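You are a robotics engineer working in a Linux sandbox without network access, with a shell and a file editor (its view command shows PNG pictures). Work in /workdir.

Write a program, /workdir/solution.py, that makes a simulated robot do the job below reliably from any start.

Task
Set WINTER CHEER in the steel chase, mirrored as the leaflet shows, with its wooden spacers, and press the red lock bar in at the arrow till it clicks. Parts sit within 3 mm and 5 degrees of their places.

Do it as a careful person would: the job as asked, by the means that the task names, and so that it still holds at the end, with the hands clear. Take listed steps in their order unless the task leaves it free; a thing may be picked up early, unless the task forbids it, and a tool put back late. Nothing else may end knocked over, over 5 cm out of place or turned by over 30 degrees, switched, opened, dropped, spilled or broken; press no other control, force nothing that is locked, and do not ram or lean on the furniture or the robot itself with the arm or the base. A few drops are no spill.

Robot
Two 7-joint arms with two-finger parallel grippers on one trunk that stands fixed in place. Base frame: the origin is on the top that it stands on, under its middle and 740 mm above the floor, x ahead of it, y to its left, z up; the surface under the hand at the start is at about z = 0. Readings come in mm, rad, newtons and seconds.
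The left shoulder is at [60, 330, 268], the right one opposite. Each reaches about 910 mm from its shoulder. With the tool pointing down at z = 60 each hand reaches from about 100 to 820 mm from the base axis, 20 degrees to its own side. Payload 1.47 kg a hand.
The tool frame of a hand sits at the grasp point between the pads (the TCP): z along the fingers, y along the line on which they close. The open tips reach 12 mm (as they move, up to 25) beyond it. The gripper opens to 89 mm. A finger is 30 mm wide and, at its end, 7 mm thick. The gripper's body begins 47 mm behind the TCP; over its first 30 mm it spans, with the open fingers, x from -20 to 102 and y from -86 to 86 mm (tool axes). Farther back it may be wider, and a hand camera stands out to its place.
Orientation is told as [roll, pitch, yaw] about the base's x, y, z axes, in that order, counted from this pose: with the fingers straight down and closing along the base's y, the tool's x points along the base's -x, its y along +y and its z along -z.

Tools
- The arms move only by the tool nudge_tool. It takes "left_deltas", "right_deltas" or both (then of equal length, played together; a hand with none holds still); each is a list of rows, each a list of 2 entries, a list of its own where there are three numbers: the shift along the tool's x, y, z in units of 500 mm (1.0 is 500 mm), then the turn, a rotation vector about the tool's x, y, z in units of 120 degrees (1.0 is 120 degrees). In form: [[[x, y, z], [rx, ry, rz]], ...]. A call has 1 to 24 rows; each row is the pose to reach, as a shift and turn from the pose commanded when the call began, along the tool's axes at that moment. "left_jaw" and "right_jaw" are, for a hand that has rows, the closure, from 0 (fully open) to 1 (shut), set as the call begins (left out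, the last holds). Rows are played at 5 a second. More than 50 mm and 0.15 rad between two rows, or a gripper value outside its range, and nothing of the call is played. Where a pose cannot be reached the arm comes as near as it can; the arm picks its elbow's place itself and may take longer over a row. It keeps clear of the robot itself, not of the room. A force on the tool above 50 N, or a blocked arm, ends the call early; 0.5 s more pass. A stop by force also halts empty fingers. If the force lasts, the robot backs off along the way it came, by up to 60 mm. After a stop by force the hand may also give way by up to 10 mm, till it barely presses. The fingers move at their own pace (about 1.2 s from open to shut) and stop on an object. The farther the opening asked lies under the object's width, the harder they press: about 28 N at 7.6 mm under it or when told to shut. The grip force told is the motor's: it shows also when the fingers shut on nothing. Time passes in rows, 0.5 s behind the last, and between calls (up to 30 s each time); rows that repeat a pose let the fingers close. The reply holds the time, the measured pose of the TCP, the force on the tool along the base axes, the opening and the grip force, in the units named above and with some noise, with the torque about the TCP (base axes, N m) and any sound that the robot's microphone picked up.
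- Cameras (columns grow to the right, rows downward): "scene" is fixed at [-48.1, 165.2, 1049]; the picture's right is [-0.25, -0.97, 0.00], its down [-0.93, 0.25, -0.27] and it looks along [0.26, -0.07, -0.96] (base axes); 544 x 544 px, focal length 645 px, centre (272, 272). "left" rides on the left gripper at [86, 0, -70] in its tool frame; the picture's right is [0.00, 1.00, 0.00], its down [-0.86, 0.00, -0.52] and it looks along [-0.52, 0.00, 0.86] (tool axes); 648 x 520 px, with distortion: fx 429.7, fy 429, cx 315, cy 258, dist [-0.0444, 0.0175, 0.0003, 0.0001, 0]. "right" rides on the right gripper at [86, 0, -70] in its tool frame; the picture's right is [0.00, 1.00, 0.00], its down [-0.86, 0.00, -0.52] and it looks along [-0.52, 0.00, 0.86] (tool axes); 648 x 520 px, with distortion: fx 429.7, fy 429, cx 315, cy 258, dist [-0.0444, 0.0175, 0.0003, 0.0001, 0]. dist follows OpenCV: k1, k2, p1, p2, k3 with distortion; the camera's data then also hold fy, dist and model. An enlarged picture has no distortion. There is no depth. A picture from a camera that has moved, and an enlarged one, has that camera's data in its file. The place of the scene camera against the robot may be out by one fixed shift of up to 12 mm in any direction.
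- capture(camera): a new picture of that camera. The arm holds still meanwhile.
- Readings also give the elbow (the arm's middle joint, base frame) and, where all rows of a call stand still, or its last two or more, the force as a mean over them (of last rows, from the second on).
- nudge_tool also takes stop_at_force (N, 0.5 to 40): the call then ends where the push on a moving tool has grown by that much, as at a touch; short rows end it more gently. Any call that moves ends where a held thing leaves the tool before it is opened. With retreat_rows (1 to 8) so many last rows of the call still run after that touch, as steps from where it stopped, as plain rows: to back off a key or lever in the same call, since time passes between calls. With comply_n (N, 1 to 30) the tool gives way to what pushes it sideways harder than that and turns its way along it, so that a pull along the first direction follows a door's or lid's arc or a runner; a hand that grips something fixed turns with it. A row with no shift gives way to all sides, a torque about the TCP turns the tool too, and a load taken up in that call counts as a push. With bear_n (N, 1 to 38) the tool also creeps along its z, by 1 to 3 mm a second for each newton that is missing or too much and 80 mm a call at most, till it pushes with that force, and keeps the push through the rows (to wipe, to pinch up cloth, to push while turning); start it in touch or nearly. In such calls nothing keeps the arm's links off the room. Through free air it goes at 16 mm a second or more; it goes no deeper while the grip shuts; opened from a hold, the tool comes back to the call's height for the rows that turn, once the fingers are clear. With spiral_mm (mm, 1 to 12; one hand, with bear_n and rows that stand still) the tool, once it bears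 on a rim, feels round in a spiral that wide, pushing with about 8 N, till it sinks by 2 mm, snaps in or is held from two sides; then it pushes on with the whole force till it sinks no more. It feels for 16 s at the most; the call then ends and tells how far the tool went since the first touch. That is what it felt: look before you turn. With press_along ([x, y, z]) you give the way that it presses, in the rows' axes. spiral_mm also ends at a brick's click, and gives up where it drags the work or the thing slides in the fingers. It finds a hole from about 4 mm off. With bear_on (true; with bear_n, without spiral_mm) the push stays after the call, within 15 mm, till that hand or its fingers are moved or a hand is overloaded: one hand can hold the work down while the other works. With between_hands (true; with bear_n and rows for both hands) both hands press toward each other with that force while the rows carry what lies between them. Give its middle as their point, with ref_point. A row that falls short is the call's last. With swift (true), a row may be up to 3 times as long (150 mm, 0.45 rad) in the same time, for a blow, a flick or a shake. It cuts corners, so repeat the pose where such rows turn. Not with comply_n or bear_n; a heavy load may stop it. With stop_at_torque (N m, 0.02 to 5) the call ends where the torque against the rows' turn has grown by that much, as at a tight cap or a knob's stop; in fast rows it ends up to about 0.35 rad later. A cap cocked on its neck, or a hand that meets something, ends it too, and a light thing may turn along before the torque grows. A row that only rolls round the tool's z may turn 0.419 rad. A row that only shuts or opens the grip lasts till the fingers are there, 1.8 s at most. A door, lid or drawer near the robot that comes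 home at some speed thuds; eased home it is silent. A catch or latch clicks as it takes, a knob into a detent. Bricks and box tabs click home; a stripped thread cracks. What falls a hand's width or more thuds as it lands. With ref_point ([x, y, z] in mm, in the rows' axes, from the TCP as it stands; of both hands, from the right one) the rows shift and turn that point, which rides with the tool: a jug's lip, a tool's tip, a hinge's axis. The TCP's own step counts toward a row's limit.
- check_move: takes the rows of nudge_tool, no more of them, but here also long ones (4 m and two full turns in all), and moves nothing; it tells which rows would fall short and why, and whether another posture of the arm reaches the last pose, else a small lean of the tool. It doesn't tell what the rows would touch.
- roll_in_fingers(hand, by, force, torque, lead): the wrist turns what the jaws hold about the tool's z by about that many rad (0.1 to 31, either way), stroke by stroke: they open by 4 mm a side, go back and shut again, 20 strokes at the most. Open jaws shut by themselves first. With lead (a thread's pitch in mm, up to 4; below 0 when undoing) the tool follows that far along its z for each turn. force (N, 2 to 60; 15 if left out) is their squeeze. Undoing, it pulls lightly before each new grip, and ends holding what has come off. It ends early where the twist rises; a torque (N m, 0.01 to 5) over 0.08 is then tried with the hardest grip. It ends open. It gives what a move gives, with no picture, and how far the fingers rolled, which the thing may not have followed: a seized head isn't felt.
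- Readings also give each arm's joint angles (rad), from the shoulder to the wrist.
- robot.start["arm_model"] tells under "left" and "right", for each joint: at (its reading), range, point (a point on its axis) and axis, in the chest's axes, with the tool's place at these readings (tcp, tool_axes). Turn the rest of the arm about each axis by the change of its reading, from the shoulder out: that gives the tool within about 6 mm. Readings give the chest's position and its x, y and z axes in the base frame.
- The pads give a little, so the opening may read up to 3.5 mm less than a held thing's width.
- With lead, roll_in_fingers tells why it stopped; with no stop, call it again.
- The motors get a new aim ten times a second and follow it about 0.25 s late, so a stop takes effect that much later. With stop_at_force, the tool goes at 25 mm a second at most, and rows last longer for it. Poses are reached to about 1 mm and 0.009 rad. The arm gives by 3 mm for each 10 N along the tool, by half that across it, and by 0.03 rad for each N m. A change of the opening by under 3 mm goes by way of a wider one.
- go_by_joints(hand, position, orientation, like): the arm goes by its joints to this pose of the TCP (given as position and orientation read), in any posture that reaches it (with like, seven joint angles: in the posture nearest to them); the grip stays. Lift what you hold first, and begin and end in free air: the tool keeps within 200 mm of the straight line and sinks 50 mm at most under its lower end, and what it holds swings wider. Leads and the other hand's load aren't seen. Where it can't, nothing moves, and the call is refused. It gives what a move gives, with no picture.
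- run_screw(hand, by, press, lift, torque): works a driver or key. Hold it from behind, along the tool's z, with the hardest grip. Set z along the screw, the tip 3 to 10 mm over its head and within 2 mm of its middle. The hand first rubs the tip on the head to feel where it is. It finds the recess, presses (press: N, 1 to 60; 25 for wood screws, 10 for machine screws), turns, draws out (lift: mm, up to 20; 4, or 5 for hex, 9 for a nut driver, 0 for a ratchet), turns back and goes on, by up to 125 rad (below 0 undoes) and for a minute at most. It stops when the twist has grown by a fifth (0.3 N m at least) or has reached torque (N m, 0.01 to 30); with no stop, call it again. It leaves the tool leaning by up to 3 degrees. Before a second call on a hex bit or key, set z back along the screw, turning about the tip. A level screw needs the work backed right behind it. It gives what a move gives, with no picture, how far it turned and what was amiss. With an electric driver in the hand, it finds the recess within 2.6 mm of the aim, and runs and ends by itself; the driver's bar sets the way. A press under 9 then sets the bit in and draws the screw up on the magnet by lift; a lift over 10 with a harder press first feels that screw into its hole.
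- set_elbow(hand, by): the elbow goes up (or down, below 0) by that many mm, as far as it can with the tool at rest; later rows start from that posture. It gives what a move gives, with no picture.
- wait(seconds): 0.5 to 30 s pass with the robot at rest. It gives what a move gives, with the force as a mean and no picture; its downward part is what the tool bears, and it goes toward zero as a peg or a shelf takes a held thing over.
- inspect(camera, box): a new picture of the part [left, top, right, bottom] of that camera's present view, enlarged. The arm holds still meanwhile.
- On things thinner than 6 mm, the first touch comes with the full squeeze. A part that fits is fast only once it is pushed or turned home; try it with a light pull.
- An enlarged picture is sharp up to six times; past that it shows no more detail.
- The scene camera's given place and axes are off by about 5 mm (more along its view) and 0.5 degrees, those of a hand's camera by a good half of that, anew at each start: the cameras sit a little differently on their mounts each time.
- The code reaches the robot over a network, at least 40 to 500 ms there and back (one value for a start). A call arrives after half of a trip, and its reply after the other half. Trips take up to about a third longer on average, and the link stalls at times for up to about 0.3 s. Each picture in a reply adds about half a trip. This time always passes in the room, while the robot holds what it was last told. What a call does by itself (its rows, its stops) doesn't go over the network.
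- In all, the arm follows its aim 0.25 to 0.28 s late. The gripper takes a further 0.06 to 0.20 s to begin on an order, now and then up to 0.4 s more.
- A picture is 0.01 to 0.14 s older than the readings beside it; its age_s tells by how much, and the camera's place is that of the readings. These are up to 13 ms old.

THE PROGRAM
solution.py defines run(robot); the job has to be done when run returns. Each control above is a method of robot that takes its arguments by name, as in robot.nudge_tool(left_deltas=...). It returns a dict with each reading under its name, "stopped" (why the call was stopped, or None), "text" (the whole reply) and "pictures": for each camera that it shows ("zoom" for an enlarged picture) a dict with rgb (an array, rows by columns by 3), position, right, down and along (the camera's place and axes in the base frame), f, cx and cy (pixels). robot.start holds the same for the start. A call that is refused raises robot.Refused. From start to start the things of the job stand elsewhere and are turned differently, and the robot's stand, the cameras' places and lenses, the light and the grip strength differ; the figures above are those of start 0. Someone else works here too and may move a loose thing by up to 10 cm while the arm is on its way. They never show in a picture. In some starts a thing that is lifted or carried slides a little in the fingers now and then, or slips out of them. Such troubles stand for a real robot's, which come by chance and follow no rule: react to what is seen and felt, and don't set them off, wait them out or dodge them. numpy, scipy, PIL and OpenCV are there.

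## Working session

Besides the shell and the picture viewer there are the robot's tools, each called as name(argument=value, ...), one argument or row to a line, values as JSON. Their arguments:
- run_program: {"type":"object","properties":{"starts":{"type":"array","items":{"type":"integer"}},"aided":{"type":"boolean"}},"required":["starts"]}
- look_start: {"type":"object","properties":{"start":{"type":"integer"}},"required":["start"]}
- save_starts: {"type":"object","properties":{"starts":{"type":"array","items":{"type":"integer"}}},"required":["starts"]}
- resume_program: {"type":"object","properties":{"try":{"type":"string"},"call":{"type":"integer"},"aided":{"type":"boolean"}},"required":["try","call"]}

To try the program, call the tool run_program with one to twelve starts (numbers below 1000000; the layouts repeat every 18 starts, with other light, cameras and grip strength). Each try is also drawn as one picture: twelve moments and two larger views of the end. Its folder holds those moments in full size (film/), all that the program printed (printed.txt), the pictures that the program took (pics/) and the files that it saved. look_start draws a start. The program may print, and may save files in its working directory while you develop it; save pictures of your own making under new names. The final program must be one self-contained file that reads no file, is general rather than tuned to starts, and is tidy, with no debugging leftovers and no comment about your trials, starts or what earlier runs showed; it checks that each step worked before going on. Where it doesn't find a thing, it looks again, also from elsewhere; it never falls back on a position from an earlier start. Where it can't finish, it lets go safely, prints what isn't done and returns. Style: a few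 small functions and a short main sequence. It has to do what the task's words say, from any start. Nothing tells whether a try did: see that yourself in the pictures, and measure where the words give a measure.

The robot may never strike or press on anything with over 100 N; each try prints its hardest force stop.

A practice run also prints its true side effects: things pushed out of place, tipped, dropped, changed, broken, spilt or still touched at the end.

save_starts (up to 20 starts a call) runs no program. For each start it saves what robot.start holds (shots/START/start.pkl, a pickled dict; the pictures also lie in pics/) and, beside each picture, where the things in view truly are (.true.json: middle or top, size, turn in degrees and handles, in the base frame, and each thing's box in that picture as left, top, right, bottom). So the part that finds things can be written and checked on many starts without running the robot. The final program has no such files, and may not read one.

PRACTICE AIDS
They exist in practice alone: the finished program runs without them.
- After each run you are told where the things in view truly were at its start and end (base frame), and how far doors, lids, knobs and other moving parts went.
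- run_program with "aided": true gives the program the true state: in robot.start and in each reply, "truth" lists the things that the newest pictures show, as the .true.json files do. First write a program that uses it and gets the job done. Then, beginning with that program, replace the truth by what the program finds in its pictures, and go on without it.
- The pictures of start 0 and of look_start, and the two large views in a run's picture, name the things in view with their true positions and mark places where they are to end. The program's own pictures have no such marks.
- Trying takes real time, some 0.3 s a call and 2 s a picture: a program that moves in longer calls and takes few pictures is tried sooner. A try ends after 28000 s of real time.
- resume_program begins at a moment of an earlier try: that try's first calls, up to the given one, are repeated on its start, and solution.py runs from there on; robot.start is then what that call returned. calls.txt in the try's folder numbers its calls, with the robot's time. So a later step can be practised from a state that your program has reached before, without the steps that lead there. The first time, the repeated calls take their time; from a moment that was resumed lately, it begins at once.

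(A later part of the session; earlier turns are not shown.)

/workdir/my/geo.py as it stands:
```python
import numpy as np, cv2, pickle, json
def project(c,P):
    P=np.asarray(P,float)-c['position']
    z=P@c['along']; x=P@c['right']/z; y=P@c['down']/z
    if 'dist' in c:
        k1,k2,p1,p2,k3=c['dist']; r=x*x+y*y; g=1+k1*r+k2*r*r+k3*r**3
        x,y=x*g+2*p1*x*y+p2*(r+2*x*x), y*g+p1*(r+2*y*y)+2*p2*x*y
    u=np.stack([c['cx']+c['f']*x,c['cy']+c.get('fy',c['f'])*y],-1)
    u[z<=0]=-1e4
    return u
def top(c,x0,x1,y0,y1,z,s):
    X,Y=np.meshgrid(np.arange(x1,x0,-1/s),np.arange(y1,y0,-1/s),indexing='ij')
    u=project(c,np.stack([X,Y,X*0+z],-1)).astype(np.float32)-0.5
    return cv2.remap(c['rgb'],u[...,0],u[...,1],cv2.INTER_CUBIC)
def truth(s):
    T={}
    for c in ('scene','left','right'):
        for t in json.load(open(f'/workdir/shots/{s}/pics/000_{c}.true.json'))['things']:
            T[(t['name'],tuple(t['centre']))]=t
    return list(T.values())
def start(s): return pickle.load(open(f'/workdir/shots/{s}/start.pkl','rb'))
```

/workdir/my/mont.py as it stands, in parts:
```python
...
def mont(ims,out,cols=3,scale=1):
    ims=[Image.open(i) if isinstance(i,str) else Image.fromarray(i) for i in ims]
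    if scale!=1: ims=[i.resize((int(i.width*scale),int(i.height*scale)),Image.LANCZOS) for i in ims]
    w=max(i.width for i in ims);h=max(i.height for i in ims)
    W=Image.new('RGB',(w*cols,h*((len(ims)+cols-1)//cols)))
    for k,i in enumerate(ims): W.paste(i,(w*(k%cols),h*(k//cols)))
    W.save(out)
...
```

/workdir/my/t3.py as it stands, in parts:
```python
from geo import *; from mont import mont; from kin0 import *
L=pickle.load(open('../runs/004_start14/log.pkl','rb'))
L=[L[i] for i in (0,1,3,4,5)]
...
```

run_program(
  starts=[14],
)

```text
start 14: the program ran to its end; ended at 35 s after 22 calls; force stops 0; side effects: none; picture: runs/005_start14/film.png
truly, at the start (base frame, mm): steel chase middle [223.0, -163.0, 7.0], turned -1.0 degrees; letter i block middle [297.0, -43.0, 12.0], turned 36.0 degrees; letter n block middle [224.0, -25.0, 12.0], turned -153.0 degrees; letter t block middle [372.0, -432.0, 12.0], turned 138.0 degrees; letter e block middle [429.0, 50.0, 12.0], turned -49.0 degrees; letter r block middle [231.0, -454.0, 12.0], turned 49.0 degrees; spacing block middle [365.0, -257.0, 9.0], turned -60.0 degrees; letter c block middle [454.0, -437.0, 11.0], turned 102.0 degrees; letter h block middle [101.0, -56.0, 10.0], turned -103.0 degrees; letter e block middle [183.0, 56.0, 12.0], turned 79.0 degrees; letter e block middle [427.0, -266.0, 12.0], turned -41.0 degrees; letter r block middle [111.0, 29.0, 10.0], turned 12.0 degrees; spacing bar middle [377.0, -95.0, 8.0], turned 102.0 degrees; lock bar middle [382.0, 124.0, 10.0], turned -88.0 degrees; leaflet middle [576.0, -156.0, 131.0], turned -88.0 degrees; letter f block middle [378.0, -316.0, 12.0], turned -89.0 degrees
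truly, at the end (base frame, mm): steel chase middle [223.0, -163.0, 7.0], turned -1.0 degrees; letter w block middle [210.0, -549.0, 10.0], turned -98.0 degrees; letter i block middle [297.0, -43.0, 12.0], turned 36.0 degrees; letter n block middle [224.0, -25.0, 12.0], turned -153.0 degrees; letter t block middle [372.0, -432.0, 12.0], turned 138.0 degrees; letter e block middle [429.0, 50.0, 12.0], turned -49.0 degrees; letter r block middle [231.0, -454.0, 12.0], turned 49.0 degrees; spacing block middle [365.0, -257.0, 9.0], turned -60.0 degrees; letter c block middle [454.0, -437.0, 11.0], turned 102.0 degrees; letter h block middle [101.0, -56.0, 10.0], turned -103.0 degrees; letter e block middle [183.0, 56.0, 12.0], turned 79.0 degrees; letter e block middle [427.0, -266.0, 12.0], turned -41.0 degrees; letter r block middle [111.0, 29.0, 10.0], turned 12.0 degrees; spacing bar middle [377.0, -95.0, 8.0], turned 102.0 degrees; lock bar middle [382.0, 124.0, 10.0], turned -88.0 degrees; leaflet middle [576.0, -156.0, 131.0], turned -88.0 degrees
 4.2 [250.  449.4 449.9] [-0.002, -1.028, -1.747] F [0.5 0.6 0. ] w 88.8 0.1 q [-1.346 -0.157  0.278  1.751  0.506  2.494  0.55 ] el [75.2, 330.5, 564.7] None
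 6.5 [ 531.3 -330.   392. ] [-0.005, 0.0, 1.573] F [0.  0.5 0.4] w 88.8 0.1 q [-0.211 -0.003  0.209  1.576  0.002  1.564  1.569] el [110.7, -332.5, 558.6] None
 9.4 [ 462.9 -330.   942.5] [0.005, 1.444, -3.133] F [ 0.7 -1.  -0.2] w 88.8 0.0 q [-0.175 -0.007  0.168  0.511  0.012  1.194 -0.005] el [110.7, -332.5, 558.6] None
 12.3 [167.7  58.5 942.3] [0.042, 1.442, -1.796] F [ 0.1 -0.1  1.3] w 88.8 0.0 q [ 0.468 -0.005  0.815  0.506  0.021  1.197 -0.012] el [72.6, -279.4, 560.3] None
refused it found no way there; nothing moved
 15.4 [330.1 101.1 119.9] [0.005, -0.873, -2.883] F [ 0.1 -0.7  0.1] w 88.8 0.0 q [-0.311  0.417  0.745  2.089  0.279  1.426  0.611] el [218.9, 342.5, 519.0] None
 18.4 [349.7 250.  249.8] [0.0, 0.002, -2.88] F [-0.7 -0.2 -0.3] w 88.8 0.1 q [ 0.257 -0.609  0.01   2.522  0.005  1.227  0.525] el [-59.6, 360.6, 540.1] None
 22.1 [ 200.  -200.1  129.5] [-0.002, -0.784, 2.093] F [-0.4  0.5  0.1] w 88.8 0.0 q [-0.77  -0.803  0.728  2.941  0.934  1.686  0.36 ] el [-47.2, -175.1, 498.7] None
 24.7 [ 420.2 -249.5  300.4] [0.002, -0.869, 1.571] F [ 0.1 -0.2  0.6] w 88.8 0.1 q [-0.384 -0.304  0.093  2.309  0.846  1.51   1.045] el [28.3, -308.7, 563.1] None
 27.2 [419.7 149.9 249.9] [-0.002, 0.002, -1.571] F [0.1 0.3 0.8] w 88.8 0.1 q [-0.513 -0.384  0.867  2.215  0.311  1.203  1.772] el [10.7, 257.6, 554.0] None
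 29.7 [420.2 150.1 249.8] [-0.002, -0.004, -3.138] F [0.1 1.  0.8] w 88.8 0.0 q [ 0.583 -0.236 -0.11   2.224 -0.028  1.157  0.489] el [43.9, 344.6, 567.6] None
 32.2 [419.8 149.4 249.7] [0.002, -0.002, -1.569] F [-0.6  0.4  0.3] w 88.8 0.0 q [-0.51  -0.387  0.864  2.22   0.316  1.197  1.77 ] el [10.4, 259.3, 552.8] None
```

```bash
cd /workdir/my; cat > t4.py <<'E'
from geo import *; from mont import mont; from kin0 import *
L=pickle.load(open('../runs/005_start14/log.pkl','rb'))
def plane(c,o,a,b,ra,rb,s,g):
    A,B=np.meshgrid(np.arange(ra[0],ra[1],1/s),np.arange(rb[1],rb[0],-1/s))
    u=project(c,np.array(o)+A[...,None]*np.array(a)+B[...,None]*np.array(b)).astype(np.float32)-.5
    im=cv2.remap(c['rgb'],u[...,0],u[...,1],cv2.INTER_CUBIC); o=im.copy()
    for x in range(-(-ra[0]//g)*g,ra[1],g):
        X=int((x-ra[0])*s);cv2.line(o,(X,0),(X,2000),(0,160,0) if x else (255,0,0));cv2.putText(im,str(x),(X,10),0,.35,(255,0,0))
    for y in range(-(-rb[0]//g)*g,rb[1],g):
        Y=int((rb[1]-y)*s);cv2.line(o,(0,Y),(2000,Y),(0,160,0) if y else (255,0,0));cv2.putText(im,str(y),(0,Y),0,.35,(255,0,0))
    return cv2.addWeighted(im,.7,o,.3,0)
ims=[plane(L[0][0],[60,-330,268],[1,0,0],[0,0,1],(-100,550),(-100,500),.9,50),
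plane(L[2][0],[60,-330,268],[np.sin(1.283),-np.cos(1.283),0],[0,0,1],(-300,300),(-100,600),.8,50),
L[2][0]['rgb'][:,30:610],
plane(L[3][0],[0,0,0],[0,1,0],[0,0,1],(-140,140),(-20,250),2,20),
plane(L[4][0],[0,0,0],[1,0,0],[0,0,1],(-140,140),(-20,250),2,20),
plane(L[6][0],[420,150,250],[1,0,0],[0,0,1],(-120,120),(-40,190),2.4,20),
plane(L[7][0],[420,150,250],[1,0,0],[0,0,1],(-110,130),(-40,190),2.4,20),
plane(L[8][0],[420,150,250],[1,0,0],[0,0,1],(-120,120),(-40,190),2.4,20),
plane(pickle.load(open('../runs/004_start14/log.pkl','rb'))[0][0],[0,54,0],[1,0,0],[0,0,1],(420,760),(-20,300),1.7,20),
]
mont(ims,'a.png',3)
E
python3 t4.py
```

```text
(no output)
```

View /workdir/my/a.png

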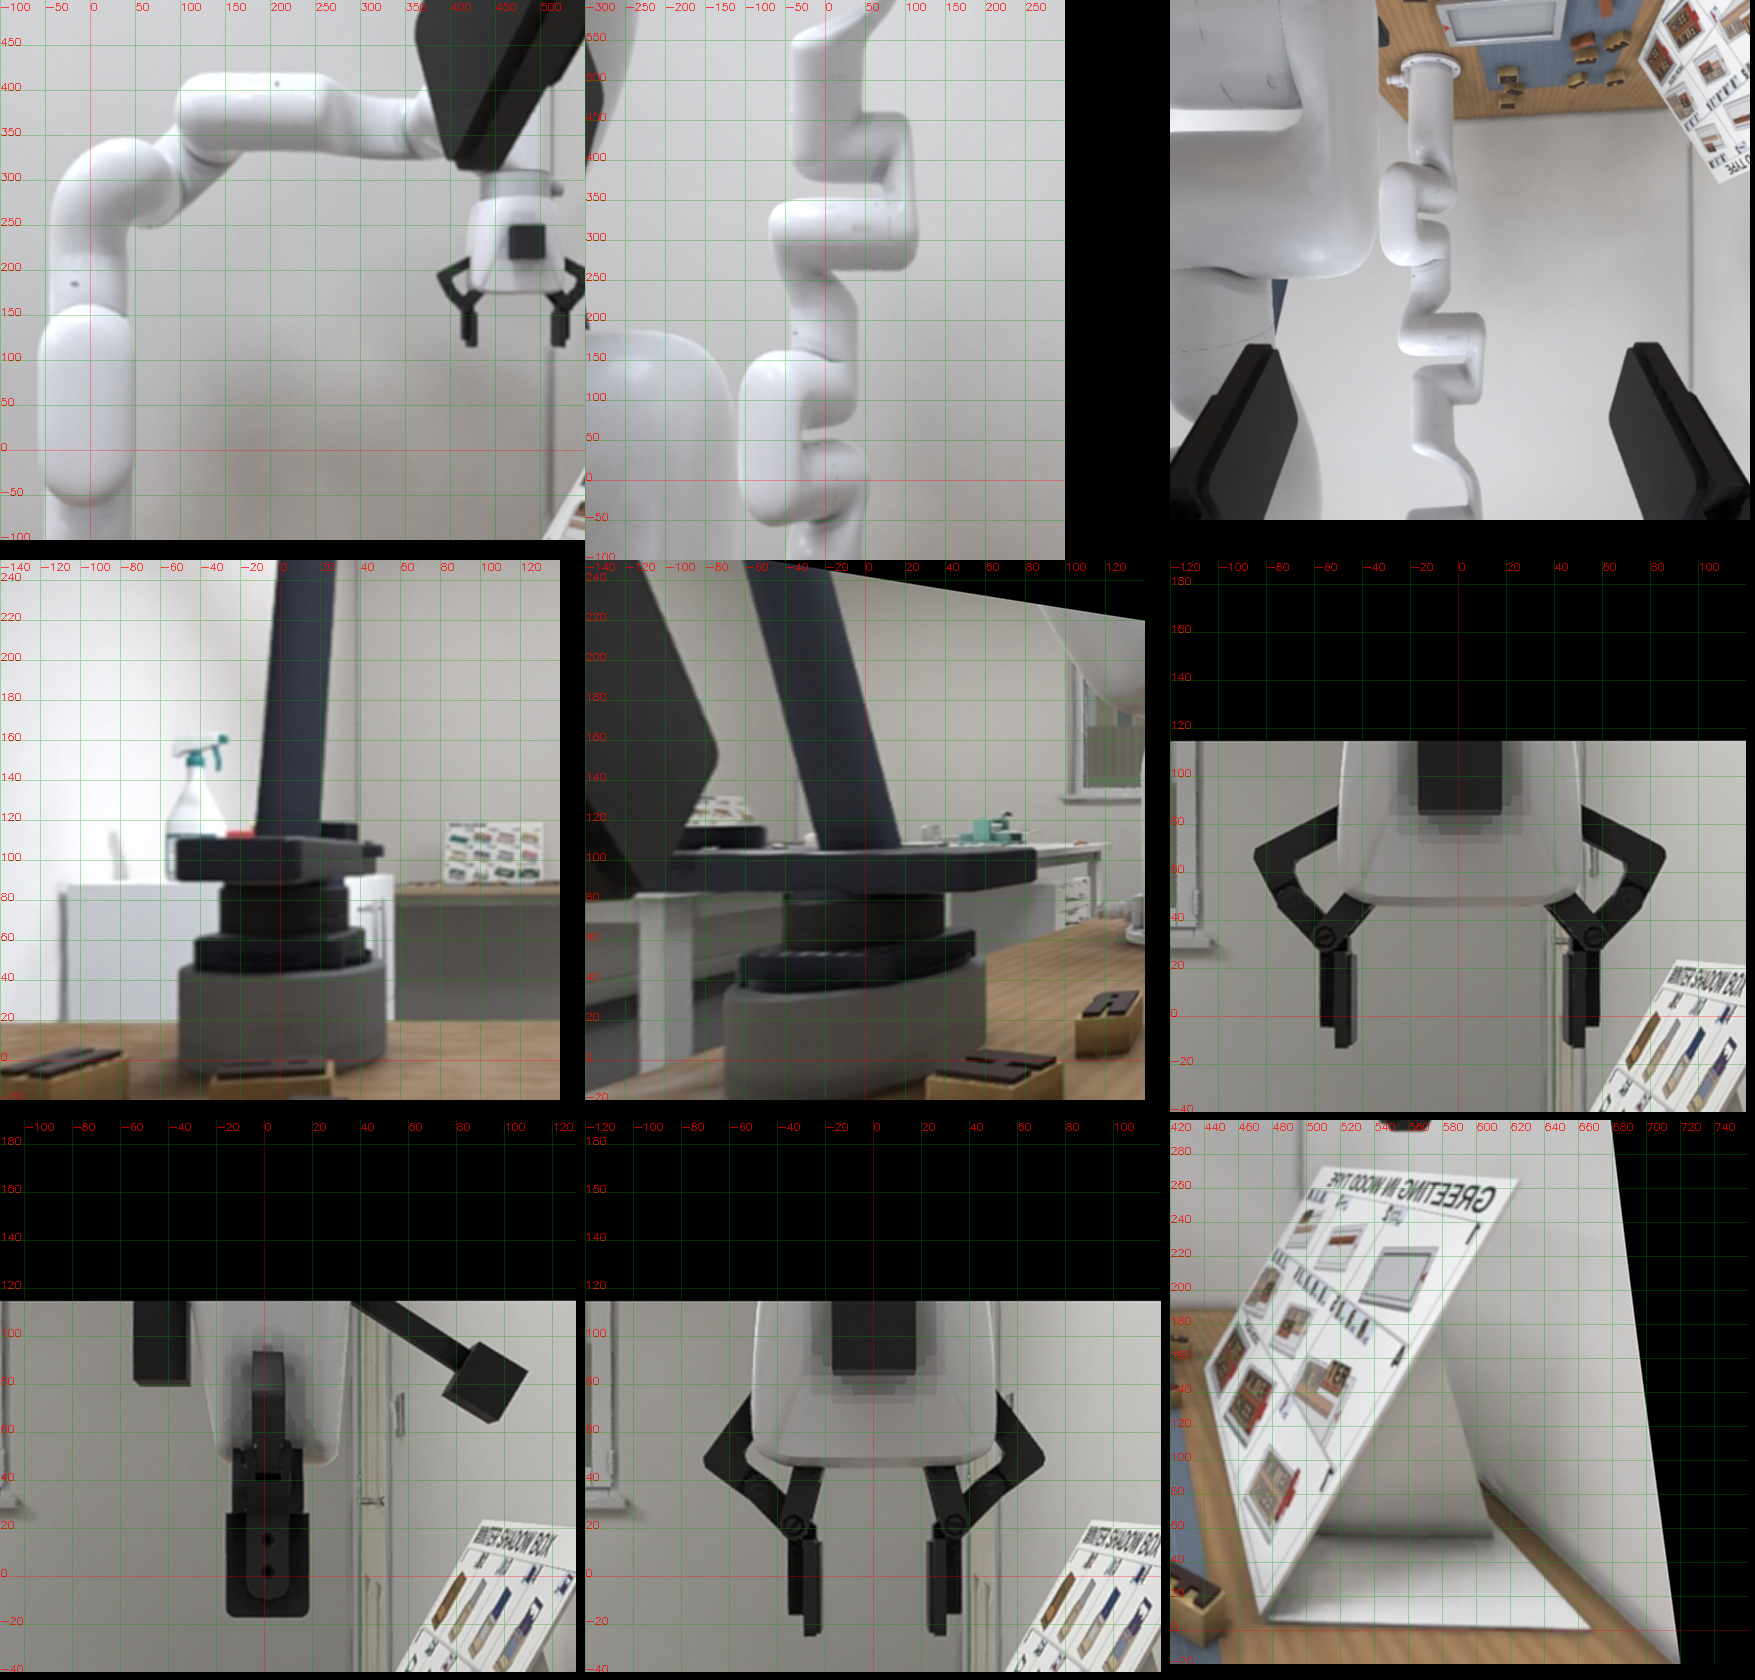

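```bash
mkdir -p /workdir/src; cd /workdir/src; cat > a_head.py <<'E'
"""Set WINTER CHEER in the steel chase and lock it with the red bar.

Lengths are in mm and angles in rad. A pose is a 4 x 4 matrix in the base frame.
"""
import heapq
import itertools
from dataclasses import dataclass, field

import cv2
import numpy as np
from scipy import ndimage
from scipy.optimize import least_squares
from scipy.spatial.transform import Rotation


class Trouble(Exception):
    """A step did not work out."""


# ---------------------------------------------------------------- geometry

X, Y, Z = range(3)


def turn(axis, angle):
    """Pose (or array of poses) turned about one coordinate axis."""
    angle = np.asarray(angle, float)
    i, j = (axis + 1) % 3, (axis + 2) % 3
    pose = np.zeros(angle.shape + (4, 4))
    pose[..., axis, axis] = pose[..., 3, 3] = 1
    pose[..., i, i] = pose[..., j, j] = np.cos(angle)
    pose[..., j, i] = np.sin(angle)
    pose[..., i, j] = -pose[..., j, i]
    return pose


def shift(x=0.0, y=0.0, z=0.0):
    pose = np.eye(4)
    pose[:3, 3] = x, y, z
    return pose


def flat(x, y, z, yaw):
    return shift(x, y, z) @ turn(Z, yaw)


def twist(step):
    """Pose of a shift and a rotation vector."""
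    pose = shift(*step[:3])
    pose[:3, :3] = cv2.Rodrigues(np.array(step[3:], float))[0]
    return pose


def untwist(pose):
    return np.r_[pose[:3, 3], Rotation.from_matrix(pose[:3, :3]).as_rotvec()]


def inv(pose):
    return np.linalg.inv(pose)


def apply(pose, points):
    points = np.asarray(points, float)
    return points @ np.swapaxes(pose[..., :3, :3], -1, -2) + (pose[:3, 3] if pose.ndim == 2 else pose[..., None, :3, 3])


def yaw_of(pose):
    return np.arctan2(pose[1, 0], pose[0, 0])


def apart(a, b):
    """Distance of two poses across the table."""
    return np.linalg.norm(a[:2, 3] - b[:2, 3])


def norm(vectors):
    return np.sqrt((vectors * vectors).sum(-1))


def grid(*axes):
    return np.stack(np.meshgrid(*axes, indexing="ij"), -1).reshape(-1, len(axes)).astype(float)


def box_distance(points, low, high):
    """Distance of points from a box, below zero inside it."""
    out = np.maximum(np.subtract(low, points), np.subtract(points, high))
    return norm(np.maximum(out, 0)) + np.minimum(out.max(-1), 0)


E
cat > c_arm.py <<'E'
# ---------------------------------------------------------------- the arms' build

DOWN = turn(Y, np.pi)
SHOULDERS = {"left": (60, 330, 268), "right": (60, -330, 268)}
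JOINT_SIGNS = {"left": np.array([-1, 1, -1, 1, -1, 1, -1]), "right": np.ones(7)}
JOINT_OFFSETS = [(0, 0, 0), (0, 0, 0), (0, 0, 293), (52.5, 0, 0), (-77.5, 0, 342.5), (0, 0, 0), (-76, 0, 246.8)]
JOINT_LOW = np.array([-2.8, -1.85, -2.8, 0.6, -2.8, -1.5, -2.8])
JOINT_HIGH = np.array([2.8, 1.85, 2.8, 3.08, 2.8, 2.9, 2.8])
PARKED = np.array([0.1, -0.2, 0, 1.0, 0, 1.5, 0])
CAPSULES = [  # link, one end, other end, radius, number of spheres
    (0, (0, 0, -250), (0, 0, 0), 54, 7), (1, (0, 85, 0), (0, 85, 110), 54, 3), (1, (0, 0, 115), (0, 0, 225), 50, 3),
    (3, (0, 25, 0), (0, -80, 0), 55, 3), (3, (-40, -75, 50), (-77, -70, 100), 53, 2),
    (3, (-77, 0, 100), (-77, 0, 200), 49, 3), (4, (0, -45, -80), (0, -50, 0), 47, 3),
    (5, (0, 0, 0), (-76, 0, 0), 49, 3), (5, (-76, 0, 45), (-76, 0, 90), 46, 2),
    (6, (0, -20, -115), (0, 20, -115), 40, 2), (6, (0, -26, -72), (0, 26, -72), 32, 3),
    (6, (-38, 0, -95), (-38, 0, -120), 24, 2), (6, (55, 0, -105), (92, 0, -80), 22, 2)]
SPHERES = [(link, np.linspace(a, b, n)) for link, a, b, _, n in CAPSULES]
RADII = np.r_[np.repeat([c[3] for c in CAPSULES], [c[4] for c in CAPSULES]), [14, 17, 16] * 2]
UPPER_ARM, HAND = slice(0, 13), slice(21, None)
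MAST = np.r_[[(0, 0, 25)], np.linspace((0, 0, 110), (-190, 0, 800), 20)]
MAST_RADII = np.r_[56, [24] * 20]
MAST_PLATE = (-110, -26, 86), (73, 26, 107)
FULL_OPENING = 89.0


def tip_depth(opening):
    """How far the finger tips reach beyond the TCP."""
    return np.interp(opening, [0, 17, 30, 41, 49, 58, 67, 78, 89], [24.5, 25.3, 24.9, 24, 23.1, 21.5, 19.4, 16.3, 12.2])


def link_poses(side, joints):
    angles = joints * JOINT_SIGNS[side] + [0, 0, 0, 0, 0, 0, np.pi]
    poses = [shift(*SHOULDERS[side])]
    for j, offset in enumerate(JOINT_OFFSETS):
        poses.append(poses[-1] @ shift(*offset) @ turn(Y if j % 2 else Z, angles[..., j]))
    return poses[1:]


def arm_spheres(side, joints, opening):
    """Centres of the spheres, of RADII, that cover an arm."""
    links = link_poses(side, joints)
    tip = tip_depth(opening)
    finger = np.array([(0, 44 + opening / 3, tip - 75), (0, opening / 2 + 9, tip - 46), (0, opening / 2 + 2, tip - 17)])
    parts = SPHERES + [(6, finger), (6, finger * (1, -1, 1))]
    return np.concatenate([apply(links[link], centres) for link, centres in parts], -2)


def postures(side, tool):
    """Joint angles that put the tool at this pose, sampled over the last joint's range."""
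    q7, wrist_branch, lean = grid(np.arange(-2.8, 2.8, 0.04), (1, -1), (1, -1)).T
    hand = tool @ turn(Z, -q7 - np.pi) @ inv(shift(*JOINT_OFFSETS[6]))
    reach = np.einsum("nij,ni->nj", hand[:, :3, :3], hand[:, :3, 3] - SHOULDERS[side])
    (ax, _, az), (bx, _, bz) = np.add(*JOINT_OFFSETS[2:4]), JOINT_OFFSETS[4]
    upper, lower = np.hypot(ax, az), np.hypot(bx, bz)
    with np.errstate(invalid="ignore"):
        bend = np.arccos((norm(reach) ** 2 - upper ** 2 - lower ** 2) / (2 * upper * lower))
        q4 = bend + np.arctan2(ax, az) - np.arctan2(bx, bz)
        across, along = bx + ax * np.cos(q4) - az * np.sin(q4), bz + ax * np.sin(q4) + az * np.cos(q4)
        rx, ry, rz = reach.T
        q6 = np.arctan2(-rx, rz) + wrist_branch * np.arccos(along / np.hypot(rx, rz))
        q5 = np.arctan2(-ry * across, (rx * np.cos(q6) + rz * np.sin(q6)) * across)
        arm = hand @ turn(Y, -q6) @ turn(Z, -q5) @ turn(Y, -q4)
        q2 = lean * np.arccos(arm[:, 2, 2])
        q1, q3 = np.arctan2(lean * arm[:, 1, 2], lean * arm[:, 0, 2]), np.arctan2(lean * arm[:, 2, 1], -lean * arm[:, 2, 0])
        joints = (np.c_[q1, q2, q3, q4, q5, q6, q7] * JOINT_SIGNS[side] + np.pi) % (2 * np.pi) - np.pi
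        return joints[((joints > JOINT_LOW) & (joints < JOINT_HIGH)).all(1)]


# ---------------------------------------------------------------- moving without touching

MAT_SIZE = np.array([283.0, 652.0])
LEAFLET_HEIGHT, LEAFLET_LEAN = 268, 0.51
CLUTTER = 36  # nothing that lies on the table or in the chase is higher


@dataclass
class Room:
    """What stands round the work. Until it has been seen, it is taken to be as near as it can be."""
    wall: np.ndarray = field(default_factory=lambda: shift(y=-475))  # its y points into the room
    leaflet: np.ndarray = field(default_factory=lambda: shift(400))  # the middle of its foot, x pointing behind it
    leaflet_half: float = 2000.0
    mat: np.ndarray = field(default_factory=lambda: shift(300))

    def distance(self, points):
        depth, along, height = np.moveaxis(apply(inv(self.leaflet), points), -1, 0)
        face = np.maximum(height * np.sin(LEAFLET_LEAN) - depth * np.cos(LEAFLET_LEAN), height - LEAFLET_HEIGHT)
        leaflet = box_distance(np.stack([face, along], -1), (-1e4, -self.leaflet_half), (0, self.leaflet_half))
        next_place = box_distance(apply(inv(self.mat), points), (-150, MAT_SIZE[Y] / 2 + 160, 0), (500, 2000, 270))
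        back_wall = 200 - depth + 200 * (self.leaflet_half > 1000)
        return np.minimum.reduce([apply(inv(self.wall), points)[..., Y], leaflet, next_place, back_wall])

    def ground(self, points):
        """Height of the mat or of the bare table under points."""
        return np.where((abs(apply(inv(self.mat), points)[..., :2]) < MAT_SIZE / 2).all(-1), 0.0, -2.0)


def sphere_gap(centres, radii, others, other_radii):
    gaps = norm(centres[..., :, None, :] - others[..., None, :, :]) - radii[:, None] - other_radii
    return gaps.min((-1, -2))


class Arm:
    """One arm with its gripper, camera and latest readings."""

    def __init__(self, robot, side, room):
        self.robot, self.side, self.room = robot, side, room
        self.other = None
        self.load = np.zeros((0, 3))  # corners of what it holds, in the tool's frame
        self.camera_fix = np.eye(4)
        self.read(robot.start)

    def read(self, reply):
        self.reply = reply
        self.tool = shift(*reply[self.side + "_position"])
        self.tool[:3, :3] = Rotation.from_euler("xyz", reply[self.side + "_orientation"]).as_matrix() @ DOWN[:3, :3]
        self.joints = np.array(reply[self.side + "_joint angles"])
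        self.force = np.array(reply[self.side + "_ft_force"])
        self.opening = reply[self.side + "_width"]

    def spheres(self):
        return arm_spheres(self.side, self.joints, self.opening)

    def clearance(self, joints, opening=None, other_joints=PARKED):
        """Least gap to the room and to the robot itself, for each row of joint angles."""
        own = arm_spheres(self.side, joints, self.opening if opening is None else opening)
        others = np.r_[arm_spheres(self.other.side, other_joints, FULL_OPENING), MAST]
        body = np.concatenate([own, apply(link_poses(self.side, joints)[6], self.load)], -2)
        radii = np.r_[RADII, np.full(len(self.load), 2)]
        fixed = np.minimum(self.room.distance(body), box_distance(body, *MAST_PLATE))
        return np.minimum.reduce([
            (fixed - radii).min(-1), (own[:, 7:-6, Z] - RADII[7:-6]).min(-1) - CLUTTER / 2,
            sphere_gap(body, radii, others, np.r_[RADII, MAST_RADII]),
            sphere_gap(own[:, HAND], RADII[HAND], own[:, UPPER_ARM], RADII[UPPER_ARM])])

    def best_posture(self, tools, opening=None, like=None):
        """Cost and joint angles of the best posture for the first of some nearby tool poses, or None."""
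        joints = postures(self.side, tools[0])
        if like is None:
            cost = joints ** 2 @ (0.15, 0.1, 0.25, 0, 0.25, 0, 0.05)
        else:
            cost = norm(joints - like) ** 2
        order = np.argsort(cost)[:70]
        joints, cost, gap = joints[order], cost[order], np.inf
        for tool in tools:
            there = postures(self.side, tool)
            if not len(joints) or not len(there):
                return None
            steps = norm(joints[:, None] - there)
            gap = np.minimum(gap, np.where(steps.min(1) < 0.9, self.clearance(there[steps.argmin(1)], opening), -1))
        cost = np.where(gap > 3, cost + np.maximum(30 - gap, 0) / 10, np.inf)
        return (cost.min(), joints[cost.argmin()]) if np.isfinite(cost.min()) else None

    def lowest(self, joints):
        """Height of the lowest finger tip or held corner."""
        reach = self.opening / 2 + 7
        tips = grid((-15, 15), (-reach, reach), [tip_depth(self.opening)])
        return apply(link_poses(self.side, joints)[6], np.r_[tips, self.load])[..., Z].min(-1)

    def leg_is_free(self, start, goal):
        way = np.linspace(start, goal, 4 + int(abs(goal - start).max() / 0.06))
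        gap, low = self.clearance(way, other_joints=self.other.joints), self.lowest(way)
        return gap.min() > min(9, gap[0], gap[-1]) - 1.5 and low.min() > min(CLUTTER + 2, low[0], low[-1]) - 2

    def detours(self, goal):
        """Postures by way of which the goal may be reached, each with a cost for its height."""
        middle = (self.joints + goal) / 2
        ends = [link_poses(self.side, joints)[6] for joints in (self.joints, middle, goal)]
        ends[1][Z, 3] = (ends[0][Z, 3] + ends[2][Z, 3]) / 2
        for (like, tool), rise in itertools.product(zip((self.joints, middle, goal), ends), (8, 70, 200)):
            hub = tool.copy()
            hub[:2, 3] = 290, SHOULDERS[self.side][Y] / 6
            for pose in (tool, hub):
                found = self.best_posture([shift(z=rise) @ pose], like=like)
                if found:
                    yield found[1], rise / 100
        yield np.r_[PARKED[:6], middle[6]], 4

    def route(self, goal):
        """Postures to pass, joined by free straight legs in joint space."""
        if self.leg_is_free(self.joints, goal):
            return [goal]
        nodes = [(self.joints, 0), (goal, 0), *self.detours(goal)]
        queue, reached = [(0, 0, [0])], set()
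        while queue:
            _, cost, way = heapq.heappop(queue)
            here = nodes[way[-1]][0]
            if way[-1] in reached or (len(way) > 1 and not self.leg_is_free(nodes[way[-2]][0], here)):
                continue
            if way[-1] == 1:
                return [nodes[i][0] for i in way[1:]]
            reached.add(way[-1])
            for i, (joints, toll) in enumerate(nodes):
                further = cost + norm(joints - here) + toll + 0.3
                heapq.heappush(queue, (further + norm(goal - joints), further, way + [i]))
        raise Trouble(f"the {self.side} arm has no free way")

    def run_leg(self, goal):
        """Go straight in joint space, in pieces short enough to be taken as they are planned."""
        start, middle, end = link_poses(self.side, np.linspace(self.joints, goal, 3))[6]
        pieces = 1 + int(np.sqrt(norm((middle - (start + end) / 2)[:3, 3] * (1, 1, 2)) / 90))
        for joints in np.linspace(self.joints, goal, pieces + 1)[1:]:
            tool = link_poses(self.side, joints)[6]
            angles = Rotation.from_matrix((tool @ DOWN)[:3, :3]).as_euler("xyz")
            try:
                self.read(self.robot.go_by_joints(hand=self.side, position=tool[:3, 3].tolist(),
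                                                  orientation=angles.tolist(), like=joints.tolist()))
            except self.robot.Refused as refusal:
                raise Trouble(f"the {self.side} arm cannot go there: {refusal}") from None
            log('leg', self.side, self.reply['clock'], joints, 'off', abs(joints - self.joints).max())  #DEBUG
            if self.reply["stopped"]:
                raise Trouble(self.reply["stopped"])

    def park(self):
        if abs(self.joints - PARKED)[[1, 3, 5]].max() > 0.3:
            for joints in self.route(PARKED):
                self.run_leg(joints)

    def travel(self, goal):
        """Move through free air to a posture, with the other arm out of the way."""
        self.other.park()
        for joints in self.route(goal):
            self.run_leg(joints)

    def nudge(self, step, row_length=20.0, rest=0, opening=None, **options):
        """Shift and turn the tool by a step in its own axes. Tells why it stopped early, if it did."""
        count = int(np.clip(np.ceil(max(norm(step[:3]) / row_length, norm(step[3:]) / 0.1)), 1, 24 - rest))
        unit = np.reshape(step, (2, 3)) / [[500], [np.radians(120)]]
        options[self.side + "_deltas"] = [(unit * min((i + 1) / count, 1)).tolist() for i in range(count + rest)]
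        if opening is not None:
            options[self.side + "_jaw"] = float(np.clip(1 - opening / FULL_OPENING, 0, 1))
        self.read(self.robot.nudge_tool(**options))
        log('nudge', self.side, self.reply['clock'], step[:3], '->', self.tool[:3, 3], self.reply[self.side + '_orientation'], 'F', self.force, 'w', self.opening, self.reply[self.side + '_grip_force'], extra(self.reply))  #DEBUG
        return self.reply["stopped"]

    def move(self, tool, **options):
        """Move the tool straight to a nearby pose."""
        return self.nudge(untwist(inv(self.tool) @ tool), **options)

    def set_opening(self, opening):
        self.nudge(np.zeros(6), rest=2, opening=opening)

    def picture(self, box=None):
        if box is None:
            return View(self.robot.capture(camera=self.side)["pictures"][self.side], self)
        return View(self.robot.inspect(camera=self.side, box=[int(b) for b in box])["pictures"]["zoom"], self)


E
cat > z_debug.py <<'E'
import pickle, time
np.set_printoptions(precision=2, suppress=True, linewidth=200)
LOGF = []
def log(*a):
    if not LOGF: LOGF.append(open('log.txt', 'w'))
    print(*[round(float(x), 2) if isinstance(x, (float, np.floating)) else x for x in a], file=LOGF[0], flush=True)
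def extra(r):
    return ' | '.join(l[:110] for l in r['text'].split('\n') if not l.startswith(('left_', 'right_', 'chest', 'clock', 'left joints allow', 'right joints allow')))
SAVED = [0]
def keep(tag, view, **more):
    d = {k: v for k, v in view.raw.items()}
    d['rgb'] = cv2.imencode('.png', d['rgb'])[1]
    SAVED[0] += 1
    with open('views.pkl', 'ab') as f: pickle.dump(dict(tag=tag, n=SAVED[0], raw=d, tool=view.tool, side=view.side, opening=view.opening, fix=view.fix, robot=view.robot, **more), f)
    log('view', SAVED[0], tag)
E
cat > d_view.py <<'E'
# ---------------------------------------------------------------- pictures

CAMERA = np.array([[0, -0.856, -0.517, 86], [1, 0, 0, 0], [0, -0.517, 0.856, -70], [0, 0, 0, 1]])  # in the tool's frame
FOCAL, CENTRE, PICTURE = 429.5, np.array([315, 258]), np.array([648, 520])


class View:
    """A picture of a hand camera, with where the camera and the robot were."""

    def __init__(self, picture, arm):
        self.raw, self.side, self.fix = picture, arm.side, arm.camera_fix  #DEBUG
        self.rgb = np.ascontiguousarray(picture["rgb"])
        self.tool, self.opening = arm.tool, arm.opening
        self.robot = np.r_[arm.spheres(), arm.other.spheres()]
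        self.told = np.eye(4)
        self.told[:3] = np.transpose([picture[key] for key in ("right", "down", "along", "position")])
        self.camera = self.told @ arm.camera_fix
        self.focal = np.array([picture["f"], picture.get("fy", picture["f"])])
        self.centre = np.array([picture["cx"], picture["cy"]]) - 0.5
        self.radial = picture.get("dist", (0, 0))[:2]

    def pixels(self, points, camera=None):
        local = apply(inv(self.camera if camera is None else camera), points)
        ray = local[..., :2] / np.maximum(local[..., 2:], 1e-3)
        square = np.minimum((ray * ray).sum(-1, keepdims=True), 4)
        return ray * (1 + square * (self.radial[0] + square * self.radial[1])) * self.focal + self.centre


def hidden(eye, points, centres, radii):
    """Whether one of the spheres stands between the eye and each point."""
    rays, ways = points - eye, centres - eye
    along = np.clip(rays @ ways.T / (rays * rays).sum(-1)[:, None], 0, 1)
    return (norm(along[..., None] * rays[:, None] - ways) < radii).any(1)


def in_sight(camera, spheres, points):
    """Which points a hand camera sees well: from above, past the fingers and past the robot."""
    local = apply(inv(camera), points)
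    pixels = local[:, :2] / np.maximum(local[:, 2:], 1) * FOCAL + CENTRE
    rays = camera[:3, 3] - points
    seen = ((pixels > 35) & (pixels < (610, 300))).all(1) & (rays[:, Z] > 0.77 * norm(rays))
    centres, radii = np.r_[spheres, MAST, [(45, 0, 96)]], np.r_[RADII, RADII, MAST_RADII, 30] + 8
    far = norm(centres - camera[:3, 3]) > 150
    seen[seen] = ~hidden(camera[:3, 3], points[seen], centres[far], radii[far])
    return seen


E
cat > x_survey.py <<'E'
def lookouts(arms):
    out = []
    for arm, x, y, yaw, lean in itertools.product(arms, (130, 270, 410), (-480, -330, -170, 0, 170, 300), range(4), (0.35,)):
        if abs(y - SHOULDERS[arm.side][Y]) > 350: continue
        camera = flat(x, y, 400, yaw * np.pi / 2) @ turn(Y, lean) @ DOWN @ shift(*-CAMERA[:3, 3]) @ CAMERA
        found = arm.best_posture([camera @ inv(CAMERA)], FULL_OPENING)
        if found:
            out.append((arm, found[1], camera, np.r_[arm_spheres(arm.side, found[1], FULL_OPENING), arm_spheres(arm.other.side, PARKED, FULL_OPENING)], found[0]))
    return out

def run(robot):
    room = Room()
    L, R = arms = Arm(robot, 'left', room), Arm(robot, 'right', room)
    L.other, R.other = R, L
    t = time.time()
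    outs = lookouts(arms)
    cells = grid(np.arange(0, 560, 25), np.arange(-460, 410, 25), [20])
    sights = np.array([in_sight(o[2], o[3], cells) for o in outs])
    log(len(outs), time.time() - t, len(cells), sights.any(0).sum())
    todo = sights.any(0); last = L
    for i in range(9):
        gain = (sights & todo).sum(1) * np.array([(1.4 if o[0] is last else 1) / (1 + o[4] / 10) for o in outs])
        k = gain.argmax()
        if gain[k] < 2: break
        arm, joints = outs[k][:2]
        log('look', arm.side, outs[k][2][:3, 3], gain[k])
        try:
            t = time.time()
            arm.travel(joints); last = arm
            log('travel', time.time() - t)
            keep('survey', arm.picture()); todo &= ~sights[k]
        except Trouble as e:
            print(e); sights[k] = False
E
cat > build.sh <<'E'
#!/bin/bash
cd /workdir/src; cat "$@" > /workdir/solution.py
E
chmod +x build.sh; ./build.sh a_head.py c_arm.py d_view.py x_survey.py z_debug.py
cat > ../my/fake.py <<'E'
import sys,os; sys.path.insert(0,'/workdir'); sys.path.insert(0,'/workdir/my')
import solution as S, numpy as np, geo
from scipy.spatial.transform import Rotation
class Fake:
    class Refused(Exception): pass
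    def __init__(s,k): s.start=geo.start(k); s.r=dict(s.start)
    def go_by_joints(s,hand,position,orientation,like):
        s.r=dict(s.r); s.r[hand+'_position']=position; s.r[hand+'_orientation']=orientation; s.r[hand+'_joint angles']=like; return s.r
    def capture(s,camera): return s.start
if __name__=='__main__':
    os.chdir('/tmp')
    for side in ('left','right'):
        q=np.array([.3,-.5,.4,2,.3,1,.52]); T=S.link_poses(side,q)[6]; Q=S.postures(side,T)
        print(len(Q),abs(S.link_poses(side,Q)[6]-T).max(),abs(Q-q).max(1).min())
    for k in range(18):
        print(k,end=' '); S.log('start',k); S.run(Fake(k))
E
time python3 ../my/fake.py; head -50 /tmp/log.txt; rm /tmp/views.pkl
```

```text
112 4.547473508864641e-13 5.495603971894525e-15
112 4.547473508864641e-13 6.494804694057166e-15
0 1 2 3 4 5 6 7 8 9 10 11 12 13 14 15 16 17 start 0
64 1.16 805 738
look left [410.   0. 400.] 249.69
leg right 0.0 [ 0.1 -0.2  0.   1.   0.   1.5  0. ] off 0.0
leg left 0.0 [ 0.84 -0.61 -0.11  2.23 -0.34  1.32 -0.72] off 0.0
leg left 0.0 [ 0.41 -0.34  0.49  2.2  -0.14  1.02  0.96] off 0.0
travel 0.02
view 1 survey
look left [130.   0. 400.] 233.2
leg left 0.0 [ 0.75 -0.3   0.22  2.11  0.35  1.53 -2.24] off 0.0
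travel 0.01
view 2 survey
look left [410. 300. 400.] 153.44
leg left 0.0 [ 0.04 -0.4  -0.28  2.22  0.24  1.39 -1.84] off 0.0
travel 0.0
view 3 survey
look right [ 270. -330.  400.] 135.17
leg left 0.0 [ 0.1 -0.2  0.   1.   0.   1.5  0. ] off 0.0
leg right 0.0 [-0.02 -0.89  0.41  2.48 -0.03  1.59  1.8 ] off 0.0
travel 0.01
view 4 survey
look right [410.   0. 400.] 49.49
leg right 0.0 [ 0.08 -0.29  0.39  2.16  0.47  1.13 -1.28] off 0.0
travel 0.01
view 5 survey
look right [ 410. -170.  400.] 26.01
leg right 0.0 [-0.18 -0.44  0.21  2.27  0.45  1.33 -1.68] off 0.0
travel 0.0
view 6 survey
look right [ 410. -330.  400.] 20.5
leg right 0.0 [-0.1  -0.38  0.4   2.18 -0.2   1.41  1.88] off 0.0
travel 0.01
view 7 survey
look left [130. 170. 400.] 20.3
leg right 0.0 [ 0.1 -0.2  0.   1.   0.   1.5  0. ] off 0.0
leg left 0.0 [ 0.37 -1.55 -0.05  2.74  0.29  1.81 -1.12] off 0.0
travel 0.01
view 8 survey
look left [270. 300. 400.] 10.91
leg left 0.0 [ 0.   -0.92 -0.32  2.52  0.09  1.58 -1.76] off 0.0
travel 0.0
view 9 survey
start 1
64 1.15 805 738
look left [410.   0. 400.] 249.69
leg right 0.0 [ 0.1 -0.2  0.   1.   0.   1.5  0. ] off 0.0
leg left 0.0 [ 0.41 -0.34  0.49  2.2  -0.14  1.02  0.96] off 0.0
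travel 0.02
view 10 survey
look left [130.   0. 400.] 233.2
real	0m25.783s
user	0m23.261s
sys	0m2.467s
```

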